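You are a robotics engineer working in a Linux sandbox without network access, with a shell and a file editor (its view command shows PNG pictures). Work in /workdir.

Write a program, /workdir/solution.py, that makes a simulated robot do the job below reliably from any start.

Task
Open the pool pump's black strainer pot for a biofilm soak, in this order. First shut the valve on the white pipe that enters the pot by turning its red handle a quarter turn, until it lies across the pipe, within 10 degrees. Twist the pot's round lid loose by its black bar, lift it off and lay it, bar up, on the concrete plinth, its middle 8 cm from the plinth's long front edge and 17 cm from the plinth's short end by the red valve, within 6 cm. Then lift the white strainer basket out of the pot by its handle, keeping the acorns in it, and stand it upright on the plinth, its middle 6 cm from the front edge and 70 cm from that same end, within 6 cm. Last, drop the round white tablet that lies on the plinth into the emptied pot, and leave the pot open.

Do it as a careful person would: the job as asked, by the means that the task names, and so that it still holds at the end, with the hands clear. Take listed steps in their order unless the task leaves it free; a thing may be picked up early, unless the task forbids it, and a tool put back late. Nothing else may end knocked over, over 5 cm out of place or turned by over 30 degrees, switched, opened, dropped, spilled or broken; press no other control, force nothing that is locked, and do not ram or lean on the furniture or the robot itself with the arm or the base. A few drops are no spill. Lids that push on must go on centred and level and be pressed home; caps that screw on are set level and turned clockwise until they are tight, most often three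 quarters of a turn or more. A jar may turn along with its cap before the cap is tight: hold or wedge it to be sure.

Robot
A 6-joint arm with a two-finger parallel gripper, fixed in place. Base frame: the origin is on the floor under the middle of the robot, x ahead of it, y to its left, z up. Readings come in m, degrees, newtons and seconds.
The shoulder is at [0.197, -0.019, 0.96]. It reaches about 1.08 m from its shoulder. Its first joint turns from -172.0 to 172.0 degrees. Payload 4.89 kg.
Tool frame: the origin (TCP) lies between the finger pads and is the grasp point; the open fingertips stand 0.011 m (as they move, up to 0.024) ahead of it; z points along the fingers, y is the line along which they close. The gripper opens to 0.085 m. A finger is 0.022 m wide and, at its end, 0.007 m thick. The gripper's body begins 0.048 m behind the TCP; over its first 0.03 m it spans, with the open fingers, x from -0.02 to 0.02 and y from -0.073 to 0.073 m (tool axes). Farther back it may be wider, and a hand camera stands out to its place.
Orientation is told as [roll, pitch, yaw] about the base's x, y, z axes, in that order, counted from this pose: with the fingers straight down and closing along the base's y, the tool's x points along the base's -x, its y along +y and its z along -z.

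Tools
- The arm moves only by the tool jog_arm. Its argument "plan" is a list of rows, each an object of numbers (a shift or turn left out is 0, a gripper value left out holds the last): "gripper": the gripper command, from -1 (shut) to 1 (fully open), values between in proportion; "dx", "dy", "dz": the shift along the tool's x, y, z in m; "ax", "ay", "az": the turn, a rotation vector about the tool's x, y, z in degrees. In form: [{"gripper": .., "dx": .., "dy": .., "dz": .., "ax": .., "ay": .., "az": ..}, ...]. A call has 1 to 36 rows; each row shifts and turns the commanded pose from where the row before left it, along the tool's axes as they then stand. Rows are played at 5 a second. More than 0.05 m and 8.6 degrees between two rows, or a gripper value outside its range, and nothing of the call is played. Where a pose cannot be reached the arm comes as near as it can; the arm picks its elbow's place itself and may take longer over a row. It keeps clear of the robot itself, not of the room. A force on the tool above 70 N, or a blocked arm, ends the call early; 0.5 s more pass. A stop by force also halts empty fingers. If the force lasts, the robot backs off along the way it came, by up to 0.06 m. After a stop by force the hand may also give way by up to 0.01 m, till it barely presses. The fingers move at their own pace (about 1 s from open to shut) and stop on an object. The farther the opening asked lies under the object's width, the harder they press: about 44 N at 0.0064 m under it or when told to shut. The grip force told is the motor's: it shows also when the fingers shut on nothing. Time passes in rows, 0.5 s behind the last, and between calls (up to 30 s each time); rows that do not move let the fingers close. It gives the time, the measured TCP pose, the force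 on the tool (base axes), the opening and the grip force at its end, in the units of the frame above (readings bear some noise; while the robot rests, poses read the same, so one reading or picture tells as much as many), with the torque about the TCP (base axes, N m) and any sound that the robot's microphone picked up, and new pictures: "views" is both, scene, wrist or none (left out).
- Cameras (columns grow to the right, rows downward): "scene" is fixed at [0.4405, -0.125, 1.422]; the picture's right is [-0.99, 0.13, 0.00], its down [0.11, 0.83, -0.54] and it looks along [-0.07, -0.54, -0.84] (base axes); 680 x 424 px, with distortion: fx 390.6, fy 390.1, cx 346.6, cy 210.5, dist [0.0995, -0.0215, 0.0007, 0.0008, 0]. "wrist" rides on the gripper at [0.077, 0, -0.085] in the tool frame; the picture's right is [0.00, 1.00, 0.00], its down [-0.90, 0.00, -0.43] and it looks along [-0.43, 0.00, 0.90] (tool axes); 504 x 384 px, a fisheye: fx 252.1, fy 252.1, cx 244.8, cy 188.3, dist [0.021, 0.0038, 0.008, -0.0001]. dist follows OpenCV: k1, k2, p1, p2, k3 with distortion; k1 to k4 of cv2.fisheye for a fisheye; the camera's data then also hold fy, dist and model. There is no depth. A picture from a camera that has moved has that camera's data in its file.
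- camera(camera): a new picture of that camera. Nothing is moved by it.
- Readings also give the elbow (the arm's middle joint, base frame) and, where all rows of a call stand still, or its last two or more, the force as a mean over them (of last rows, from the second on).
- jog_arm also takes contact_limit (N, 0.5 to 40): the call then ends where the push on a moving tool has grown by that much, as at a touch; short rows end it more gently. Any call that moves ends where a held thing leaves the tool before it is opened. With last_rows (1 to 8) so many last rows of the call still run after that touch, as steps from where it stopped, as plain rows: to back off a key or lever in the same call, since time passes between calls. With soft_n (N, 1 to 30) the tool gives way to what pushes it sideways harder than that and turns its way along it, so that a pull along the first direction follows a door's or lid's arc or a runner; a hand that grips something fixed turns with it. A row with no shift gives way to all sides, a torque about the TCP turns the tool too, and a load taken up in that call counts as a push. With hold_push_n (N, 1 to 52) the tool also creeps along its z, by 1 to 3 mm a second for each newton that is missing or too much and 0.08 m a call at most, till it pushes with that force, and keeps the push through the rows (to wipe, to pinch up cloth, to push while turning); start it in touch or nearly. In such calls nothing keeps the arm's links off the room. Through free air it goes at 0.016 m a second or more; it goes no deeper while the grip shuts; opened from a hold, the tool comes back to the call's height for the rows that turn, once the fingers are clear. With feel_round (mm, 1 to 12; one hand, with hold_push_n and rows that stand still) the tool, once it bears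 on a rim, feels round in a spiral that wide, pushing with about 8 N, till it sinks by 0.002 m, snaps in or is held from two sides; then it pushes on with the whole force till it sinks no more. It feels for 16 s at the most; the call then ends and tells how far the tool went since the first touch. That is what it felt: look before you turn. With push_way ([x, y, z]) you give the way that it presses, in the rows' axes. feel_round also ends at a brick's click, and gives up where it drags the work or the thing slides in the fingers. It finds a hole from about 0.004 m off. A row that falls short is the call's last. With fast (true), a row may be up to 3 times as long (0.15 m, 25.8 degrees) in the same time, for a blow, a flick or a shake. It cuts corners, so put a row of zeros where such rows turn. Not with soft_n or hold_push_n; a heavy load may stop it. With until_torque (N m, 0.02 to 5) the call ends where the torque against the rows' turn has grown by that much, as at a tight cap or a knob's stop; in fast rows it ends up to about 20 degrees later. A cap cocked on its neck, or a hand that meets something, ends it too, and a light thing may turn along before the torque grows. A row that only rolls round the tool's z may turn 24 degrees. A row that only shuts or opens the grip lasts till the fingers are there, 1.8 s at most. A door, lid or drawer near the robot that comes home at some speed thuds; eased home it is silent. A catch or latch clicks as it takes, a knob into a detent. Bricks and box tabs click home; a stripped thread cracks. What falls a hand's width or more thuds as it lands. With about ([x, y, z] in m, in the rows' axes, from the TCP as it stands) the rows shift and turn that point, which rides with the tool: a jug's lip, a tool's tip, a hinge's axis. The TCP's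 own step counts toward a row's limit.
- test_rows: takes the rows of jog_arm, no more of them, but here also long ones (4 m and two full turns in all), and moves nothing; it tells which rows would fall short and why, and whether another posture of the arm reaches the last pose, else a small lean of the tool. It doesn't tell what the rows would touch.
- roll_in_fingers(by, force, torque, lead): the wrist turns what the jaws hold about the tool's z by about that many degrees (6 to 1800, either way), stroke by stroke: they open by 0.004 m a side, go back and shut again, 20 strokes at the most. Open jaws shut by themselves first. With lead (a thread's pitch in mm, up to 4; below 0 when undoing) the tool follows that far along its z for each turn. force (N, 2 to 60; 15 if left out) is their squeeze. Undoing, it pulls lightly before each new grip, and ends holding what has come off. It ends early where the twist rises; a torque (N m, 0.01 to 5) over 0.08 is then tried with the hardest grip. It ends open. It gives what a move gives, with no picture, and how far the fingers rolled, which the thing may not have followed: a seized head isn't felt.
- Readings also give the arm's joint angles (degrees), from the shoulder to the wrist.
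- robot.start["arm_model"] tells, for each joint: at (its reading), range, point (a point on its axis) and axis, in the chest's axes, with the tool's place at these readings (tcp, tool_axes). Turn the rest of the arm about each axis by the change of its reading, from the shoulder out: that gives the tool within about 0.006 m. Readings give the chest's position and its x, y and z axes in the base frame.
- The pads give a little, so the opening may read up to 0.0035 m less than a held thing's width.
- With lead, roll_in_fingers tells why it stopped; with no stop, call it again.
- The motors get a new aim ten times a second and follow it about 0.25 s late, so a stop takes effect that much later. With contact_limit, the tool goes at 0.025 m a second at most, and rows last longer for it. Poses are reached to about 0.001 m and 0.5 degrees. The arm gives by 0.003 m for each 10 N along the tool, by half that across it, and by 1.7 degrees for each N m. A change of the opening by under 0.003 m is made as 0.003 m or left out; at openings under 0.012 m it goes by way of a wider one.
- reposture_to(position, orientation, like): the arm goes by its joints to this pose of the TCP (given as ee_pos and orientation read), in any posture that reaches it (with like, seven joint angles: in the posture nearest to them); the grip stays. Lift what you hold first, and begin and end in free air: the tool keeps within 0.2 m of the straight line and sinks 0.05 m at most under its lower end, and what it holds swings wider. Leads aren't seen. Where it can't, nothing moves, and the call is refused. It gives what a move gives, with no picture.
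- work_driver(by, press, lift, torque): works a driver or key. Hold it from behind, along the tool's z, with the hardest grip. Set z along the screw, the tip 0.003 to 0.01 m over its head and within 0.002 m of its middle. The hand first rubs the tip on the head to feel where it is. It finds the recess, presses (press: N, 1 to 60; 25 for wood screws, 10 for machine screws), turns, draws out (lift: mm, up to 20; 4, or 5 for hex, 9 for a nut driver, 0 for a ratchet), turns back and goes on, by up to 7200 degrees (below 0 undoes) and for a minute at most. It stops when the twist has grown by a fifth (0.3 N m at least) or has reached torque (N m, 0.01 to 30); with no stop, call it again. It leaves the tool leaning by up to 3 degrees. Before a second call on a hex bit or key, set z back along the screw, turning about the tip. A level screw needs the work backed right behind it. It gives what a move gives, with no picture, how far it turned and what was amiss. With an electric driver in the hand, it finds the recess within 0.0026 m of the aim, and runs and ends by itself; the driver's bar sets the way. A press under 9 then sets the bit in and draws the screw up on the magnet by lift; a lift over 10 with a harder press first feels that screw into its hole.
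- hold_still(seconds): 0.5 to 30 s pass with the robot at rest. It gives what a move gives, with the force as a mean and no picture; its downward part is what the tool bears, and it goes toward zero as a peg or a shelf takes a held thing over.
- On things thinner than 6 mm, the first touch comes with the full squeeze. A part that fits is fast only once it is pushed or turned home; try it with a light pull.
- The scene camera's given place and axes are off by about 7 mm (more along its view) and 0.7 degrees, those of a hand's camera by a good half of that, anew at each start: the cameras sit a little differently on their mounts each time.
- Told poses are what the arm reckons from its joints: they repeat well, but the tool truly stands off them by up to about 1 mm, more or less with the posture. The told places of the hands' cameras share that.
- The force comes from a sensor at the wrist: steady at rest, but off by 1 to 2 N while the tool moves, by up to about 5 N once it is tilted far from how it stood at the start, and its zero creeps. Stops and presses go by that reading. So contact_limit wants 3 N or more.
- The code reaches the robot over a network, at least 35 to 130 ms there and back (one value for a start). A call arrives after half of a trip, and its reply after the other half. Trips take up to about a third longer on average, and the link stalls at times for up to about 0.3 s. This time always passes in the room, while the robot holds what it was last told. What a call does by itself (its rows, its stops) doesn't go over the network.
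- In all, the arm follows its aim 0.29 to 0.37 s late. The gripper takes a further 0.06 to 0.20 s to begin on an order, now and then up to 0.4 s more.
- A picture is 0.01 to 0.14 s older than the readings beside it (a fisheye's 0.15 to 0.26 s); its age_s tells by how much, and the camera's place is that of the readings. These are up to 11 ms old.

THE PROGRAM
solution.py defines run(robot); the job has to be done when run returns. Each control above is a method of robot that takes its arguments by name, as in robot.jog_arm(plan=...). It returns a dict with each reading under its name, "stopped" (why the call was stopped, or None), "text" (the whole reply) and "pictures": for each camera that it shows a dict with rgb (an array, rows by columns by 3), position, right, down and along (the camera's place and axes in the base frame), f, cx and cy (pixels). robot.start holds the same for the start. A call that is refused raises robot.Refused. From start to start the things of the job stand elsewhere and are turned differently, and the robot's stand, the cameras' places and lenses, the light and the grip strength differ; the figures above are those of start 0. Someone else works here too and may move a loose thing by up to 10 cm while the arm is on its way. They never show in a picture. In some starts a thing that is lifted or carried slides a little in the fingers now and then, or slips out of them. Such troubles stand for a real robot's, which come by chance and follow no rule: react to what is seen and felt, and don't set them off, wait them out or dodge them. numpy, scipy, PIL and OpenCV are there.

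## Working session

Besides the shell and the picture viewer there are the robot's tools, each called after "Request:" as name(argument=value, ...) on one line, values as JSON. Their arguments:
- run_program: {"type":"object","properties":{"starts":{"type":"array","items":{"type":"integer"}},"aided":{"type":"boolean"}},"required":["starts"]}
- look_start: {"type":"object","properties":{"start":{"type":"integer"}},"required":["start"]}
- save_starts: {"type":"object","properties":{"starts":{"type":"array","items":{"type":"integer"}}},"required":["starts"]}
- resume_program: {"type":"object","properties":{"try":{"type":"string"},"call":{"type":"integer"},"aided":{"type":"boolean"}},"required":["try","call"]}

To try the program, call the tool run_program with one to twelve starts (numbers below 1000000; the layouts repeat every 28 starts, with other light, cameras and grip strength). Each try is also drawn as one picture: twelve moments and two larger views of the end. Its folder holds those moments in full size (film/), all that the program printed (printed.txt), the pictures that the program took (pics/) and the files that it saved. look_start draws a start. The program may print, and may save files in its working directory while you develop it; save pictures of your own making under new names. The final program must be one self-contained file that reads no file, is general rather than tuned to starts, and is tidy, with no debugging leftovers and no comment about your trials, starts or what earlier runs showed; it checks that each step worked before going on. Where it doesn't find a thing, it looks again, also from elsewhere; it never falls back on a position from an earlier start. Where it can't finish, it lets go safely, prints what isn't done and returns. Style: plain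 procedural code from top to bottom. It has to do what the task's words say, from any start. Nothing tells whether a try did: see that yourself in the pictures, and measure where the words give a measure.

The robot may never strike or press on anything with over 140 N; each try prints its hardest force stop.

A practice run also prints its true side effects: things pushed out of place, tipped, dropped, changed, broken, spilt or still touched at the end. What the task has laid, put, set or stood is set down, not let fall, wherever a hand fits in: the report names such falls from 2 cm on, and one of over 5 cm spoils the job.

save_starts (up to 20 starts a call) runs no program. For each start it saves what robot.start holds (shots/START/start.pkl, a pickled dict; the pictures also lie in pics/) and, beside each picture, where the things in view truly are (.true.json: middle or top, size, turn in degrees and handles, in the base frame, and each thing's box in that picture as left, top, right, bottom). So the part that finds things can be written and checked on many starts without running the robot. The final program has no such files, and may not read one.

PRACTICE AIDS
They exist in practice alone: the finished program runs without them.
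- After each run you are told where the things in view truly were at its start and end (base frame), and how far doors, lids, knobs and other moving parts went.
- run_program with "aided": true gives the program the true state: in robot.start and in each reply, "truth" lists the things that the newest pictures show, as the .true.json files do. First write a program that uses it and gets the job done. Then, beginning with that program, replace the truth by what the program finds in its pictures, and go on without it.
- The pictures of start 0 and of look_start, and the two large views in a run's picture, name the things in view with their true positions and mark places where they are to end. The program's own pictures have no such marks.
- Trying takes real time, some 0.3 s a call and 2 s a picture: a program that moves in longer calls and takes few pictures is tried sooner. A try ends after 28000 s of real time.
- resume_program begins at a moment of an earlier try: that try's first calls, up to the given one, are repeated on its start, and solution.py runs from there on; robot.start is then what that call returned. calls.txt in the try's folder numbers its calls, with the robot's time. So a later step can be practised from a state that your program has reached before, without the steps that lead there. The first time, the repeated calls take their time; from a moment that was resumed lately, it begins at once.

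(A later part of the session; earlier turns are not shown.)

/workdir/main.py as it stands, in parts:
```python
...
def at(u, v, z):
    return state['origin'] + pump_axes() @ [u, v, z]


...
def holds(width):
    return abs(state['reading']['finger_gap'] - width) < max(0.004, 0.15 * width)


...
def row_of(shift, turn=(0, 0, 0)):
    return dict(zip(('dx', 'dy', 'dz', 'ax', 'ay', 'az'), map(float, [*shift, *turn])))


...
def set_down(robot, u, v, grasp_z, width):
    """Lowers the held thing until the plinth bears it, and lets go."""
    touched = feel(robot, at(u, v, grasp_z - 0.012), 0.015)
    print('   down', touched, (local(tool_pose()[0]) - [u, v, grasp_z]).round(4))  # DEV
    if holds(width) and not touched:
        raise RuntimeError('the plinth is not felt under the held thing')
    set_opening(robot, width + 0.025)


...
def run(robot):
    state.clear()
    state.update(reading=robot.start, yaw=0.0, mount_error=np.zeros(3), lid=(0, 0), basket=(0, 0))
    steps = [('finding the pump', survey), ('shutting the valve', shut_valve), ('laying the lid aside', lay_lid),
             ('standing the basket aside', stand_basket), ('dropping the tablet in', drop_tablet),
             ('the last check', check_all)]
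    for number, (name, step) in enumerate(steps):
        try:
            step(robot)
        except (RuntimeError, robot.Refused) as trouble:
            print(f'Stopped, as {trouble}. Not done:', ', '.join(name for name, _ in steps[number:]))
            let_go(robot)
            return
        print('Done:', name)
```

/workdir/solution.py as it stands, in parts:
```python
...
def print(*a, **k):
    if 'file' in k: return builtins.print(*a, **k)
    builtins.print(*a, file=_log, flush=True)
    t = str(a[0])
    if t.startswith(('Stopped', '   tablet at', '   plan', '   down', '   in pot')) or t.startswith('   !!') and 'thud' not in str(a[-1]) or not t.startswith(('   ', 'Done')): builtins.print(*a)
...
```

View /workdir/runs/018_start31/film.png

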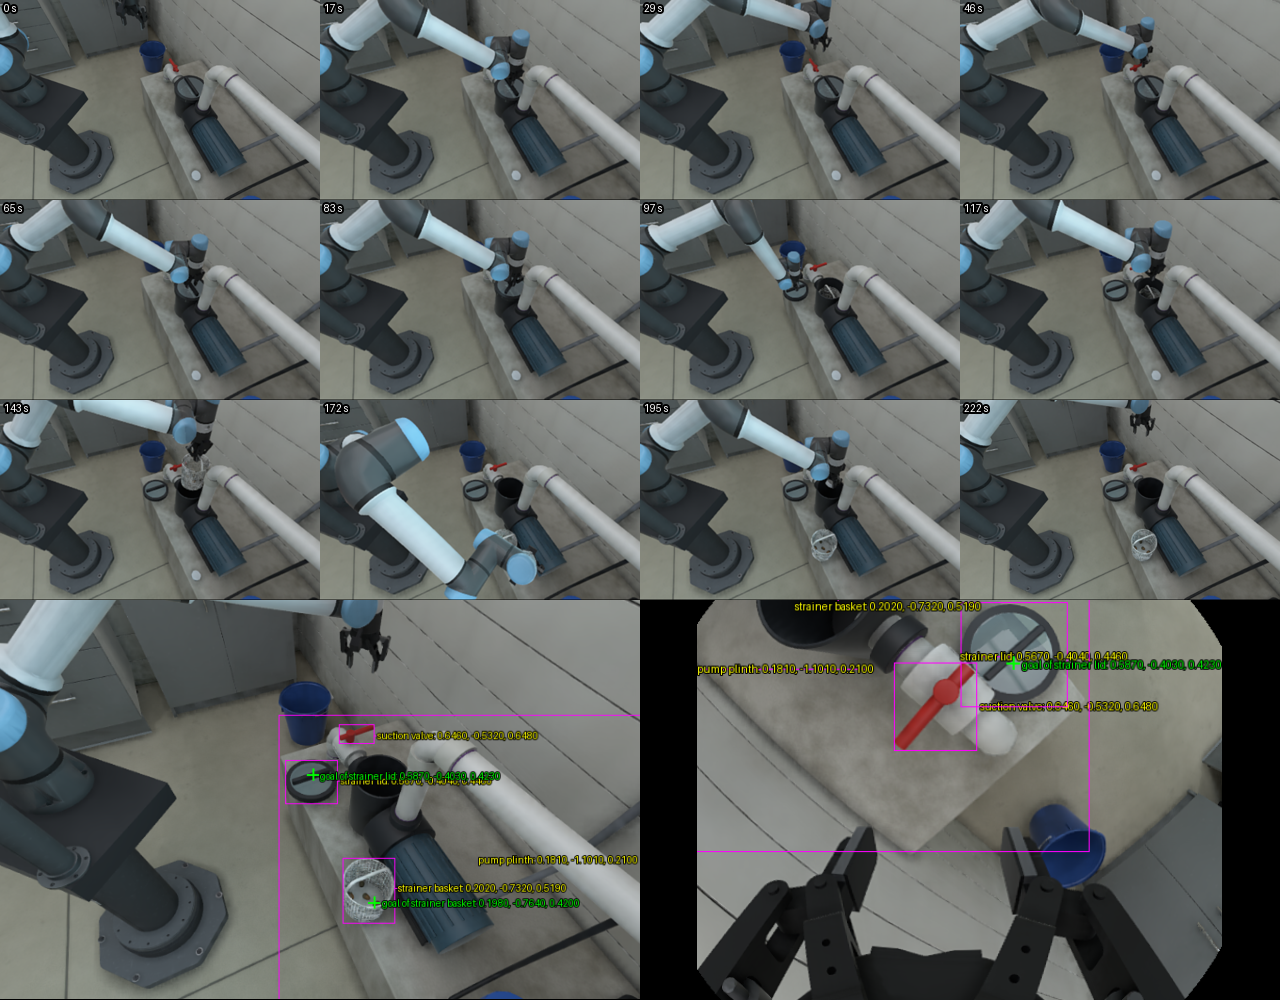

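View /workdir/v/a.png

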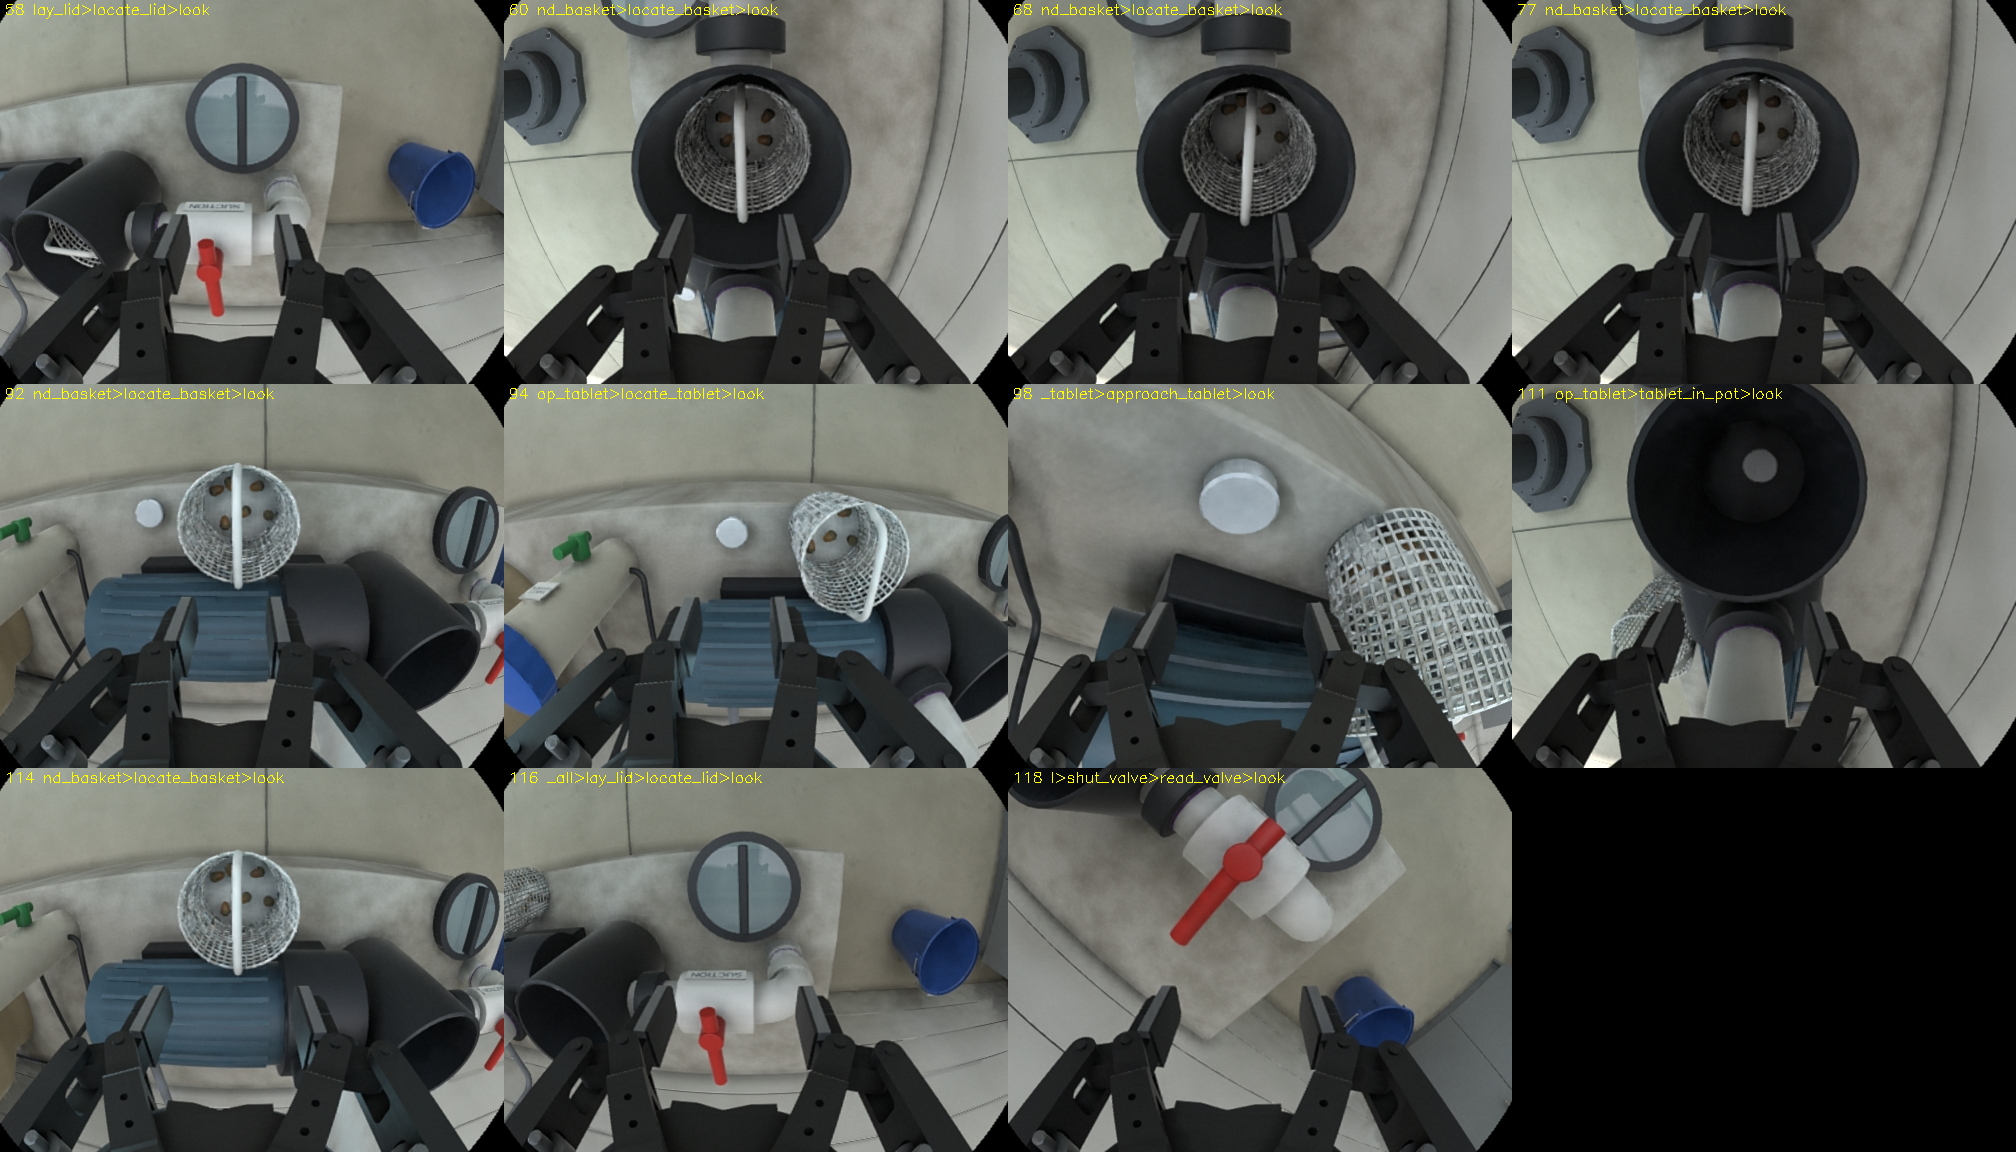

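```bash
cd /workdir; for s in 31 36 39 32; do echo == $s; grep -E "stand_basket>(carry|set_down|set_opening)|lay_lid>(carry|set_down)" runs/018_start$s/calls_log.txt | cut -c1-170; done; grep -A1 "tablet_in_pot" runs/018_start31/calls_log.txt | cut -c1-300
```

```text
== 31
49 84.0 lay_lid>carry>glide 3 [ 2.000e-04 -1.000e-04  3.453e-01] [-0.2, 0.0, -10.4] F [0.0, -0.5, -3.2] T [0.06, 0.02, -0.01] gap 0.0159 24.8 el 65.9 -56.7  
50 87.7 lay_lid>carry>glide 15 [0.2433 0.1602 0.3435] [-0.1, -0.2, -44.8] F [0.6, 0.1, -2.8] T [-0.04, 0.08, 0.01] gap 0.0159 24.6 el 103.0 -5.9  
51 90.9 lay_lid>carry>glide 13 [0.2437 0.161  0.1027] [-0.1, -0.2, -44.8] F [-0.3, -0.1, -2.5] T [0.01, -0.05, 0.0] gap 0.0159 24.8 el 96.8 -5.8  
52 92.0 lay_lid>carry>glide 2 [0.2436 0.1344 0.0887] [-0.1, -0.2, -44.8] F [0.4, 0.0, -3.0] T [-0.01, 0.08, 0.02] gap 0.0159 25.1 el 90.9 -5.6  
53 95.5 lay_lid>set_down>feel>glide 16 [0.2436 0.1344 0.0536] [0.0, -0.2, -44.8] F [0.0, -0.2, -2.4] T [0.04, 0.02, 0.01] gap 0.0159 24.7 el 88.2 -5.6  stopped in row 14:
54 96.8 lay_lid>set_down>set_opening 1 [0.2435 0.1343 0.0536] [-0.1, -0.2, -44.8] F [0.2, -0.6, -0.2] T [0.07, 0.05, 0.0] gap 0.0417 0.0 el 88.2 -5.6  
61 108.8 stand_basket>set_opening 1 [-3.000e-04  8.000e-04  3.294e-01] [0.0, 0.0, -135.6] F [0.3, -0.6, -0.2] T [0.08, 0.05, -0.01] gap 0.0363 0.0 el 66.2 68.5  
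64 114.3 stand_basket>set_opening 1 [-0.0003  0.0019  0.2107] [0.0, 0.0, -135.1] F [0.5, 0.1, 0.0] T [-0.02, 0.06, 0.01] gap 0.0087 23.7 el 65.2 68.0  
65 116.6 stand_basket>carry>glide 17 [-0.      0.0019  0.3433] [-0.2, 0.1, -135.1] F [0.1, -0.2, -0.8] T [0.02, 0.02, 0.01] gap 0.0 20.5 el 65.9 67.9  stopped in row 9: t
   !! 65 stand_basket>carry>glide stopped in row 9: the held thing left the tool; the commanded pose is now the measured one []
66 118.1 stand_basket>set_opening 1 [-0.      0.0019  0.3431] [-0.3, 0.1, -135.1] F [-0.1, -0.4, -0.4] T [0.07, 0.01, 0.0] gap 0.036 0.1 el 65.9 67.9  
69 120.8 stand_basket>set_opening 1 [-2.0e-04  2.1e-03  3.3e-01] [0.2, -0.1, -135.1] F [0.2, 0.0, 0.2] T [0.01, 0.05, 0.0] gap 0.036 0.0 el 66.6 67.9  
72 126.3 stand_basket>set_opening 1 [-0.005  -0.0008  0.2099] [-0.2, 0.1, -139.1] F [0.1, 0.4, 0.1] T [-0.05, 0.03, 0.01] gap 0.0096 22.1 el 64.0 71.7  
73 128.0 stand_basket>carry>glide 17 [-4.500e-03  2.000e-04  2.921e-01] [-0.1, 0.0, -139.1] F [0.5, -0.5, -0.3] T [0.06, 0.09, -0.01] gap 0.0 20.6 el 65.8 71.7  stopped i
   !! 73 stand_basket>carry>glide stopped in row 6: the held thing left the tool; the commanded pose is now the measured one []
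74 129.4 stand_basket>set_opening 1 [-4.500e-03  1.000e-04  2.921e-01] [-0.1, 0.0, -139.1] F [0.5, -0.5, -0.1] T [0.07, 0.09, 0.0] gap 0.036 0.1 el 65.7 71.7  
78 133.1 stand_basket>set_opening 1 [-4.8e-03  1.0e-04  3.3e-01] [-0.1, 0.1, -135.4] F [0.3, -0.1, -0.1] T [0.03, 0.08, 0.0] gap 0.036 0.2 el 65.5 68.0  
81 138.4 stand_basket>set_opening 1 [0.0029 0.     0.21  ] [0.2, -0.1, -139.7] F [0.0, -0.2, -0.2] T [0.02, 0.02, 0.01] gap 0.0099 22.3 el 65.1 72.8  
82 142.5 stand_basket>carry>glide 17 [ 0.0025 -0.0011  0.4723] [0.2, -0.1, -139.7] F [0.2, 0.2, -1.5] T [-0.04, 0.05, 0.0] gap 0.0096 20.5 el 60.3 72.8  
83 147.0 stand_basket>carry>glide 19 [0.0039 0.1655 0.4717] [-0.1, 0.2, -45.4] F [-0.2, -0.2, -1.6] T [0.02, -0.02, 0.0] gap 0.0063 21.8 el 95.6 -26.9  
84 149.9 stand_basket>carry>glide 11 [-0.16    0.1763  0.4399] [-0.1, 0.1, -45.4] F [0.7, 0.4, -1.7] T [-0.04, 0.12, 0.0] gap 0.0063 21.8 el 87.6 -39.6  
85 153.2 stand_basket>carry>glide 13 [-0.2452  0.1661  0.252 ] [-0.1, 0.0, -45.4] F [0.3, 0.0, -1.3] T [0.01, 0.06, 0.02] gap 0.0063 22.3 el 79.6 -44.2  
86 154.5 stand_basket>carry>glide 3 [-0.2457  0.1578  0.2208] [-0.1, 0.0, -45.4] F [0.0, 0.2, -1.0] T [-0.03, 0.03, 0.01] gap 0.0063 21.7 el 77.3 -43.8  
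87 158.9 stand_basket>set_down>feel>glide 18 [-0.2462  0.1579  0.1735] [-0.2, 0.0, -45.5] F [-0.6, 0.0, 0.6] T [0.01, 0.04, 0.01] gap 0.0063 21.5 el 75.6 -43.8  stopped i
88 160.4 stand_basket>set_down>set_opening 1 [-0.2461  0.1579  0.1735] [-0.2, 0.0, -45.5] F [0.2, -0.2, -0.1] T [0.04, 0.06, 0.01] gap 0.0339 0.0 el 75.6 -43.8  
89 161.9 stand_basket>set_opening 1 [-0.2461  0.1579  0.1735] [-0.2, 0.0, -45.5] F [0.1, -0.3, 0.0] T [0.05, 0.03, 0.01] gap 0.0372 0.0 el 75.6 -43.8  
== 36
49 92.0 lay_lid>carry>glide 3 [-3.000e-04 -0.000e+00  3.449e-01] [0.2, 0.1, -10.2] F [-0.1, -0.1, -2.4] T [0.02, -0.03, 0.0] gap 0.0159 30.7 el 65.5 -57.1  
50 95.8 lay_lid>carry>glide 15 [0.2438 0.16   0.3456] [0.1, 0.1, -44.9] F [-0.5, -0.4, -2.4] T [0.08, -0.05, -0.01] gap 0.0159 30.9 el 102.9 -6.0  
51 99.2 lay_lid>carry>glide 13 [0.2448 0.1603 0.1025] [0.1, 0.1, -44.9] F [-0.2, -0.1, -2.3] T [0.04, -0.04, 0.02] gap 0.0159 30.6 el 96.7 -6.0  
52 100.4 lay_lid>carry>glide 2 [0.244  0.1314 0.0885] [0.1, 0.1, -44.9] F [-0.1, 0.3, -2.4] T [-0.04, -0.01, -0.01] gap 0.0159 30.8 el 90.4 -5.8  
53 104.0 lay_lid>set_down>feel>glide 16 [0.2437 0.1314 0.0531] [0.1, 0.1, -44.9] F [0.2, -0.4, -1.9] T [0.05, 0.0, 0.02] gap 0.0159 30.7 el 87.7 -5.8  stopped in row 15: 
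54 105.8 lay_lid>set_down>set_opening 1 [0.2436 0.1315 0.0531] [0.1, 0.1, -44.9] F [0.1, -0.6, 0.3] T [0.08, 0.0, 0.01] gap 0.0415 0.0 el 87.7 -5.8  
61 118.5 stand_basket>set_opening 1 [-0.     -0.0005  0.3307] [0.1, 0.1, -135.0] F [0.0, 0.1, -0.2] T [0.0, -0.01, 0.01] gap 0.0365 0.1 el 65.8 67.7  
64 124.0 stand_basket>set_opening 1 [-2.000e-04  8.000e-04  2.106e-01] [-0.1, -0.4, -136.1] F [0.0, 0.2, -0.1] T [-0.04, 0.0, 0.01] gap 0.0099 27.7 el 64.9 68.9  
65 125.8 stand_basket>carry>glide 17 [-0.0012  0.0012  0.2937] [0.0, -0.4, -136.1] F [0.2, 0.0, -0.7] T [0.0, 0.04, -0.01] gap 0.0 22.3 el 66.4 68.8  stopped in row 6: th
   !! 65 stand_basket>carry>glide stopped in row 6: the held thing left the tool; the commanded pose is now the measured one []
66 127.4 stand_basket>set_opening 1 [-0.0013  0.0011  0.2939] [0.0, -0.4, -136.1] F [0.3, 0.0, -0.5] T [0.0, 0.04, 0.0] gap 0.036 0.0 el 66.4 68.8  
70 131.4 stand_basket>set_opening 1 [-0.0011  0.0012  0.3302] [0.1, 0.1, -135.1] F [0.0, -0.3, -0.9] T [0.05, -0.01, -0.01] gap 0.036 0.1 el 66.3 67.7  
73 137.2 stand_basket>set_opening 1 [-0.0054  0.0026  0.2099] [0.1, 0.1, -135.9] F [0.1, -0.2, 0.1] T [0.03, 0.01, 0.02] gap 0.0107 26.4 el 65.0 68.2  
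74 141.3 stand_basket>carry>glide 17 [-0.0051  0.0026  0.4719] [0.1, 0.1, -135.9] F [-0.4, -0.1, -1.9] T [0.02, -0.05, 0.01] gap 0.0107 26.2 el 60.7 68.2  
75 145.9 stand_basket>carry>glide 19 [-0.0051  0.1661  0.4721] [-0.4, 0.5, -45.2] F [0.5, 0.0, -1.4] T [0.01, 0.08, 0.0] gap 0.0107 25.9 el 95.1 -28.0  
76 148.8 stand_basket>carry>glide 10 [-0.1607  0.1755  0.4404] [-0.5, 0.1, -45.3] F [0.2, 0.1, -1.5] T [-0.01, 0.05, 0.01] gap 0.0107 26.5 el 87.3 -39.9  
77 152.2 stand_basket>carry>glide 13 [-0.2442  0.1657  0.2514] [-0.5, 0.0, -45.3] F [0.1, 0.4, -1.5] T [-0.05, -0.01, 0.02] gap 0.0107 26.2 el 79.5 -44.4  
78 153.4 stand_basket>carry>glide 2 [-0.2459  0.1579  0.2212] [-0.5, 0.0, -45.3] F [0.2, 0.1, -1.3] T [-0.01, 0.02, 0.01] gap 0.0064 27.2 el 77.3 -44.0  
79 157.9 stand_basket>set_down>feel>glide 18 [-0.2469  0.1579  0.1729] [-0.5, 0.0, -45.3] F [-0.5, 0.1, 0.1] T [-0.02, -0.01, 0.01] gap 0.0064 27.7 el 75.4 -44.1  stopped
80 159.5 stand_basket>set_down>set_opening 1 [-0.2468  0.158   0.1729] [-0.5, 0.0, -45.3] F [0.2, -0.2, -0.1] T [0.04, 0.04, 0.02] gap 0.0339 0.0 el 75.4 -44.1  
81 161.2 stand_basket>set_opening 1 [-0.2468  0.1579  0.1729] [-0.5, 0.0, -45.3] F [0.4, -0.3, 0.0] T [0.05, 0.05, 0.02] gap 0.0371 0.0 el 75.4 -44.1  
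== 39
48 87.4 lay_lid>carry>glide 3 [8.00e-04 1.00e-04 3.45e-01] [0.1, -0.4, -10.1] F [0.2, 0.0, -2.4] T [-0.01, 0.03, -0.03] gap 0.0158 30.8 el 62.9 -60.4  
49 91.3 lay_lid>carry>glide 15 [0.24   0.1591 0.3446] [-0.1, -0.1, -45.3] F [0.1, -0.6, -2.2] T [0.08, 0.01, 0.0] gap 0.0158 30.5 el 103.5 -10.4  
50 94.7 lay_lid>carry>glide 13 [0.24   0.1598 0.1026] [-0.1, -0.2, -45.3] F [0.1, 0.1, -1.7] T [-0.01, 0.03, 0.0] gap 0.0158 30.8 el 97.4 -10.4  
51 95.8 lay_lid>carry>glide 2 [0.2401 0.1329 0.088 ] [-0.1, -0.1, -45.3] F [0.0, 0.1, -2.0] T [-0.01, 0.01, -0.01] gap 0.0158 31.0 el 91.4 -10.0  
52 98.3 lay_lid>set_down>feel>glide 16 [0.2396 0.1317 0.0671] [-0.1, -0.1, -45.3] F [0.0, -0.1, -1.7] T [0.02, 0.0, 0.01] gap 0.0158 30.5 el 89.6 -10.0  stopped in row 10
53 99.9 lay_lid>set_down>set_opening 1 [0.2396 0.1317 0.0671] [-0.1, -0.1, -45.3] F [0.2, 0.1, 0.5] T [-0.02, 0.02, 0.02] gap 0.0418 0.1 el 89.6 -10.0  
60 112.6 stand_basket>set_opening 1 [-0.0012  0.0005  0.3295] [-0.1, 0.3, -135.6] F [0.1, -0.2, 0.2] T [0.04, 0.02, 0.01] gap 0.0364 0.0 el 62.7 65.0  
63 118.3 stand_basket>set_opening 1 [-0.0009  0.0004  0.2098] [0.0, -0.2, -134.7] F [-0.2, -0.4, 0.6] T [0.07, -0.03, 0.02] gap 0.0108 26.3 el 61.7 64.2  
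64 122.4 stand_basket>carry>glide 17 [3.00e-04 6.00e-04 4.72e-01] [0.0, -0.2, -134.7] F [0.0, -0.2, -1.3] T [0.01, -0.01, 0.0] gap 0.0101 27.1 el 57.2 64.3  
65 126.8 stand_basket>carry>glide 18 [0.0007 0.1658 0.4708] [0.1, 0.1, -45.7] F [0.1, -0.7, -1.3] T [0.09, 0.02, -0.01] gap 0.0065 27.5 el 92.9 -31.0  
66 129.8 stand_basket>carry>glide 11 [-0.16    0.1757  0.4414] [0.1, 0.0, -45.6] F [0.2, -0.5, -0.8] T [0.07, 0.04, 0.0] gap 0.0065 27.4 el 82.4 -42.6  
67 133.3 stand_basket>carry>glide 14 [-0.2499  0.1659  0.2509] [0.1, 0.0, -45.6] F [0.0, -0.7, -1.0] T [0.09, 0.02, 0.02] gap 0.0065 27.7 el 72.3 -47.1  
68 134.5 stand_basket>carry>glide 2 [-0.2498  0.1582  0.2213] [0.1, 0.0, -45.6] F [0.0, -0.4, -1.0] T [0.03, 0.01, 0.01] gap 0.0065 27.6 el 70.2 -46.7  
69 139.0 stand_basket>set_down>feel>glide 18 [-0.2505  0.1582  0.1726] [0.0, -0.1, -45.6] F [-0.4, 0.1, 0.7] T [-0.01, -0.07, 0.0] gap 0.0065 27.5 el 68.3 -46.7  stopped 
70 140.6 stand_basket>set_down>set_opening 1 [-0.2504  0.1581  0.1726] [0.0, -0.1, -45.6] F [-0.1, -0.2, 0.8] T [0.03, -0.03, 0.01] gap 0.0338 0.0 el 68.3 -46.7  
71 141.6 stand_basket>set_opening 1 [-0.2499  0.1579  0.1728] [0.0, -0.1, -45.6] F [-0.2, -0.5, 0.4] T [0.06, -0.03, 0.02] gap 0.0367 0.0 el 68.4 -46.7  
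== 32
48 83.0 lay_lid>carry>glide 3 [3.000e-04 0.000e+00 3.449e-01] [-0.2, -0.1, -10.6] F [0.4, 0.2, -3.0] T [-0.02, 0.08, 0.0] gap 0.016 31.2 el 58.6 -63.1  
49 86.8 lay_lid>carry>glide 15 [0.2415 0.1601 0.3457] [0.2, 0.1, -44.9] F [0.2, 0.1, -2.8] T [-0.01, 0.03, 0.0] gap 0.016 31.7 el 103.4 -15.4  
50 90.0 lay_lid>carry>glide 13 [0.2416 0.1604 0.1025] [0.2, 0.1, -45.4] F [0.2, 0.5, -2.0] T [-0.06, 0.03, 0.01] gap 0.016 31.6 el 97.2 -14.9  
51 91.0 lay_lid>carry>glide 2 [0.2423 0.1343 0.0883] [0.2, 0.1, -45.4] F [0.1, -0.1, -2.3] T [0.01, 0.03, 0.02] gap 0.016 32.1 el 91.5 -14.2  
52 94.5 lay_lid>set_down>feel>glide 16 [0.2417 0.1337 0.0528] [0.1, 0.0, -45.4] F [0.5, 0.4, -1.6] T [-0.05, 0.11, -0.01] gap 0.016 31.7 el 88.7 -14.2  stopped in row 15:
53 95.8 lay_lid>set_down>set_opening 1 [0.2426 0.1345 0.0525] [0.1, -0.1, -45.4] F [0.2, 0.4, 0.3] T [-0.04, 0.04, 0.0] gap 0.0416 0.1 el 88.8 -14.2  
60 107.3 stand_basket>set_opening 1 [ 0.0012 -0.0014  0.3292] [-0.3, 0.0, -135.0] F [0.1, 0.7, -0.2] T [-0.09, 0.05, 0.01] gap 0.0364 0.1 el 58.0 61.5  
63 112.7 stand_basket>set_opening 1 [-0.0008  0.0013  0.2121] [0.0, -0.1, -136.2] F [-0.5, 0.3, 0.2] T [-0.03, 0.02, 0.03] gap 0.0084 31.5 el 57.6 62.5  
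64 116.7 stand_basket>carry>glide 17 [-2.000e-04  1.500e-03  4.702e-01] [-0.1, -0.1, -136.2] F [0.2, 0.3, -1.7] T [-0.04, 0.04, -0.01] gap 0.0084 31.9 el 52.9 62.5  
65 121.2 stand_basket>carry>glide 19 [-0.001   0.1655  0.4698] [0.1, -0.2, -45.1] F [0.4, -0.3, -1.3] T [0.05, 0.07, 0.01] gap 0.0084 31.8 el 89.5 -35.5  
66 124.0 stand_basket>carry>glide 11 [-0.1605  0.1769  0.4412] [0.1, -0.2, -45.2] F [0.4, 0.4, -1.6] T [-0.01, 0.07, 0.02] gap 0.0084 31.6 el 76.5 -46.1  
67 127.4 stand_basket>carry>glide 14 [-0.2478  0.1664  0.2501] [0.1, -0.2, -45.2] F [0.5, 0.0, -1.4] T [0.0, 0.08, 0.01] gap 0.0084 31.5 el 64.8 -49.9  
68 128.5 stand_basket>carry>glide 2 [-0.2483  0.158   0.221 ] [0.1, -0.2, -45.2] F [-0.1, 0.5, -1.3] T [-0.04, 0.02, 0.01] gap 0.0084 31.8 el 62.3 -49.5  
69 131.8 stand_basket>set_down>feel>glide 18 [-0.2483  0.1576  0.1884] [0.0, -0.2, -45.2] F [0.3, 0.7, 0.5] T [-0.04, 0.06, 0.02] gap 0.0084 31.5 el 61.0 -49.4  stopped i
70 133.1 stand_basket>set_down>set_opening 1 [-0.2483  0.1576  0.1884] [0.0, -0.2, -45.2] F [0.3, 0.4, -0.1] T [-0.05, 0.03, 0.03] gap 0.0344 0.0 el 61.0 -49.4  
71 134.5 stand_basket>set_opening 1 [-0.2483  0.1576  0.1884] [0.0, -0.2, -45.2] F [0.3, 0.4, 0.0] T [-0.04, 0.04, 0.03] gap 0.0372 0.0 el 61.0 -49.4  
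110 205.3 tablet_in_pot>over_pump>travel>move>glide 13 [-0.0545 -0.0006  0.3295] [-0.1, -0.5, -135.0] F [2.8, 1.7, -1.1] T [-0.16, 0.35, -0.01] gap 0.0639 0.0 el 62.2 64.5  
111 206.2 drop_tablet>tablet_in_pot>look 1 [-0.0545 -0.0006  0.3295] [-0.1, -0.5, -134.9] F [1.9, 0.4, -0.8] T [-0.01, 0.25, 0.0] gap 0.0639 0.0 el 62.3 64.4  
      truth [(' valve', [0.209, -0.012, 0.228], -87.5, None), ('er lid', [0.243, 0.135, 0.026], 135.0, 0), ('basket', [-0.247, 0.159, 0.099], 135.0, 0), ('tablet', [0.009, -0.012, 0.04], 160.0, 0)]
```

```bash
cd /workdir; grep -h "   down" runs/01[058]_*/calls_log.txt | sed 's/[][]/ /g' | awk '{print $2, $NF}' | sort -k2 -g | awk '{printf "%s:%s ", $1,$2}'; echo; echo; for w in "stand_basket>carry" "lay_lid>carry" "drop_tablet>carry" "turn_handle"; do echo $w; grep -h "$w" runs/01[058]_*/calls_log.txt | grep -o "gap [0-9.]*" | awk '{print $2}' | sort -g | uniq -c | awk '{printf "%s(%s) ", $2,$1}'; echo; done; for k in "round 0.0785" "round 0.0675" "   bar" "   tablet 0" "   edge"; do echo "$k"; grep -h "$k" runs/01[058]_*/calls_log.txt | awk '{ if ($1=="round") print $3; else if ($1=="edge") print $2/($3+1e-9); else print $2}' | sort -g | head -12 | tr '\n' ' '; echo; done
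```

```text
True:-0.0084 True:-0.0081 True:-0.0075 True:-0.0021 True:-0.0016 True:-0.0015 True:-0.0014 True:-0.001 True:-0.0008 True:-0.0007 True:-0.0007 True:-0.0005 True:-0.0004 True:-0.0002 True:-0.0002 True:-0.0002 True:-0.0001 True:0. True:0.0001 True:0.0001 True:0.0001 True:0.0002 True:0.0002 True:0.0003 True:0.0003 True:0.0003 True:0.0005 True:0.0005 True:0.0006 True:0.0007 True:0.0007 True:0.0007 True:0.0007 True:0.0008 True:0.0009 True:0.001 True:0.0014 True:0.0035 True:0.0036 True:0.0037 True:0.005 True:0.0057 True:0.0065 True:0.0074 True:0.0081 True:0.0141 True:0.0153 True:0.0217 

stand_basket>carry
0.0(5) 0.0063(4) 0.0064(1) 0.0065(4) 0.008(4) 0.0083(26) 0.0084(73) 0.0085(10) 0.0086(20) 0.0088(7) 0.0092(5) 0.0096(1) 0.0101(1) 0.0107(9) 0.0109(10) 0.0112(5) 
lay_lid>carry
0.0158(20) 0.0159(28) 0.016(64) 0.0161(32) 
drop_tablet>carry
0.0487(3) 0.0488(13) 0.0491(9) 0.0492(4) 0.0493(9) 0.0495(4) 0.0496(15) 0.0497(8) 0.0499(6) 0.05(16) 0.0501(3) 0.0502(3) 
turn_handle
0.0185(1) 0.0187(60) 0.0188(65) 0.0189(26) 0.019(1) 0.0191(10) 0.0192(26) 0.0193(3) 0.0194(1) 0.0195(9) 0.0196(8) 0.0197(3) 0.02(1) 0.0201(3) 0.0203(1) 0.0204(4) 0.0205(2) 0.0207(1) 0.0208(1) 0.0209(2) 0.0212(3) 0.0213(2) 
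round 0.0785
0.72 0.75 0.76 0.76 0.77 0.77 0.78 0.78 0.78 0.78 0.79 0.79 
round 0.0675
0.55 0.55 0.56 0.57 0.57 0.58 0.58 0.58 0.58 0.59 0.59 0.59 
   bar
0.29 0.29 0.3 0.3 0.31 0.32 0.32 0.32 0.32 0.32 0.33 0.33 
   tablet 0
0.71 0.79 0.79 0.81 0.82 0.82 0.83 0.83 0.83 0.84 0.84 0.85 
   edge
9.63636 9.8 10.6667 12.8889 13.0909 14.5556 15.5556 15.625 15.875 16.5556 17 17.2857 
```

```bash
cd /workdir; python - <<'E'
s=open('main.py').read()
for a,b in [("< max(0.004, 0.15 * width)","< max(0.005, 0.15 * width)"),
            ("at(u, v, grasp_z - 0.012), 0.015)","at(u, v, grasp_z - 0.025), 0.015)"),
            ("except (RuntimeError, robot.Refused) as trouble","except (RuntimeError, np.linalg.LinAlgError, robot.Refused) as trouble")]:
    assert s.count(a)==1; s=s.replace(a,b)
open('main.py','w').write(s)
E
grep -v '# DEV' main.py > solution.py; python -c "import solution"; python -m pyflakes solution.py 2>&1 | head; wc -l solution.py; awk 'length>120' solution.py; grep -n "print\|open(\|truth\|dev" solution.py; python - <<'E'
import re,ast
s=open('/workdir/solution.py').read()
t=ast.parse(s)
names=[n.name for n in t.body if isinstance(n,ast.FunctionDef)]+[x.id for n in t.body if isinstance(n,ast.Assign) for x in ast.walk(n.targets[0]) if isinstance(x,ast.Name)]
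print('used once only:',[n for n in names if len(re.findall(r'\b'+n+r'\b',s))<2])
E
grep -n '#\|"""' solution.py
```

```text
python3.13: No module named pyflakes
776 solution.py
    rows = [row_of((goal - start) / count @ start_axes @ Rotation.from_rotvec(turn * k / count, degrees=True).as_matrix(),
773:            print(f'Stopped, as {trouble}. Not done:', ', '.join(name for name, _ in steps[number:]))
776:        print('Done:', name)
used once only: []
1:"""Opens the pool pump's strainer pot for a soak: valve, lid, basket, tablet.
6:"""
15:# Sizes of the pump's parts.
22:# Round outlines as (radius, +1 if brighter outside or -1 if brighter inside).
27:# The task's places, as distances from the plinth's (short end, front edge).
31:GIVE = np.array([0.00015, 0.00015, 0.0003])  # how far the arm yields to a newton, tool axes
34:state = {}  # the last readings, the pump's frame, the camera's mounting error, where lid and basket last were
37:# ---------------------------------------------------------------- geometry
65:    """Tool axes with the fingers down, the camera at the angle `side` from u, leaning that way by `tilt`."""
73:# ---------------------------------------------------------------- motion
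89:    """Plays the rows; tells whether they all ran."""
102:    """Goes straight toward a pose; tells whether it arrived."""
117:    """Goes slowly toward a place; tells whether it touched something on the way."""
127:    """A row that yields to the force on the hand, except along the way in which it works."""
134:    """Takes the held thing through (place, axes) stops; tells whether it is still in the hand."""
151:    """Takes the empty hand to a place above the pump's parts, swinging the camera round by the front."""
157:# ---------------------------------------------------------------- pictures
171:    """The colours that the wrist camera sees at an array of points."""
199:    """The line of sight to the red handle as (camera place, direction), or None."""
211:    """The point where lines of sight meet, or None if they do not fix one."""
220:    """The red handle's hub and the bearing of its long arm, or None."""
240:    """How well (0 to 1) and where a level round outline fits best, within reach of a point."""
256:    """The middle and radius of the round edge that lies near the given one."""
275:    """The middle of a round outline, its height taken from its apparent size; or None."""
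284:    """The middle and bearing of a bright (sign 1) or dark (-1) level bar near a point, or None."""
299:    """How far outward from a line on the plinth its edge lies, or None."""
308:    """The middle of the lid's ring and the bearing of its bar, or None."""
315:    """The middle of the top of the basket's bail and its bearing, or None."""
321:    """The middle of the top of the tablet, lying at the height of `near`; or None."""
326:# ---------------------------------------------------------------- survey
329:    """Finds the red handle roughly, swinging the hand round the base until two views agree on it."""
347:    """Sets the pump's frame roughly from the valve and the lid."""
364:    """Fixes the pot's place and the camera's mounting error from two sides of the lid and a touch on its bar."""
395:    """Sets the pipe's direction and finds the plinth's front edge and short end."""
412:# ---------------------------------------------------------------- valve
415:    """The valve's hub and its handle's angle from the pipe (0 open, -90 shut)."""
425:    """Swings the gripped handle clockwise about its hub until it lies across the pipe."""
455:# ---------------------------------------------------------------- lid and basket
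458:    """Lowers the held thing until the plinth bears it, and lets go."""
466:    """Looks for the lid on the pot and on the plinth, beginning where it last was."""
478:    """Turns the gripped lid anticlockwise as far as the camera has room; tells whether it then comes up."""
489:    spot = goal + [-0.012, 0.016]  # leaves room by the pipe's elbow
490:    lane = max(spot[1], 0.16)  # passes the valve's body
519:    """Looks for the basket in the pot and on the plinth, beginning where it last was."""
531:    """Travels above the pump's parts, in front of the upright pipe behind the pot."""
540:    spot = np.array([goal[0] + 0.028, max(goal[1], 0.158)])  # leaves room by the motor and the tablet
570:# ---------------------------------------------------------------- tablet
573:    """How far the fingertips stand ahead of the grasp point; they draw back as they open."""
578:    """The hand as balls (x, y, z, radius) in tool axes: the fingers first, then knuckles, camera and body."""
589:    """The distances from points (pump frame) to the pump's parts, the tablet feeder and the basket."""
595:    lying = [(-0.328, 0.138, 0.083), (-0.14, 0.05, 0.097)]  # motor and impeller case: middle, half length, radius
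596:    standing = [(0, 0, 0.085, 0.25), (-0.62, 0.1, 0.055, 0.31), (-0.62, 0.172, 0.03, 0.16),  # u, v, radius, height
604:    """How much farther the arm could stretch with the tool at this pose, its shoulder's end stop included."""
623:    """Plans to take the fingers' lowest edge through some spots, with the hand in one attitude.
627:    """
644:    """Three spots from above the basket's height down to a spot; a thing lost on this way falls on the plinth."""
649:    """Looks along the plinth's front for the tablet."""
659:    """Comes down to the second of the planned places; tells whether the tablet still lies where it was seen."""
668:    """Slides the tablet toward open space, pressing a fingertip on its top.
671:    """
692:    """Takes the tablet and raises it, or first slides it to where it can be taken; tells whether it is held."""
737:# ---------------------------------------------------------------- the job
746:    """Looks at basket, lid and valve once more, sets right what has moved, and takes the hand clear."""
754:    """Lowers what the hand may hold until something bears it, opens the fingers and draws back."""
```

```bash
cd /workdir; python - <<'E'
s=open('main.py').read()
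a="""    rows = [row_of((goal - start) / count @ start_axes @ Rotation.from_rotvec(turn * k / count, degrees=True).as_matrix(),
                   turn / count) for k in range(count)]
"""
b="""    turned = Rotation.from_rotvec(np.outer(range(count), turn / count), degrees=True).as_matrix()
    rows = [row_of(shift, turn / count) for shift in (goal - start) / count @ start_axes @ turned]
"""
assert s.count(a)==1
open('main.py','w').write(s.replace(a,b))
import numpy as np
from scipy.spatial.transform import Rotation
for count in (1,2,3,7):
    goal,start,turn=np.random.rand(3),np.random.rand(3),np.random.rand(3)*40; start_axes=Rotation.random().as_matrix()
    old=np.array([(goal - start) / count @ start_axes @ Rotation.from_rotvec(turn * k / count, degrees=True).as_matrix() for k in range(count)])
    turned = Rotation.from_rotvec(np.outer(range(count), turn / count), degrees=True).as_matrix()
    new=np.array([x for x in (goal - start) / count @ start_axes @ turned])
    print(count, abs(old-new).max(), new.shape)
E
grep -v '# DEV' main.py > solution.py; python -c "import solution"; awk 'length>120' solution.py; md5sum solution.py; cp solution.py final_a.py
```

```text
1 0.0 (1, 3)
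2 0.0 (2, 3)
3 0.0 (3, 3)
7 6.938893903907228e-18 (7, 3)
100dc8c3654bd3afe33ee130ac2d1af2  solution.py
```

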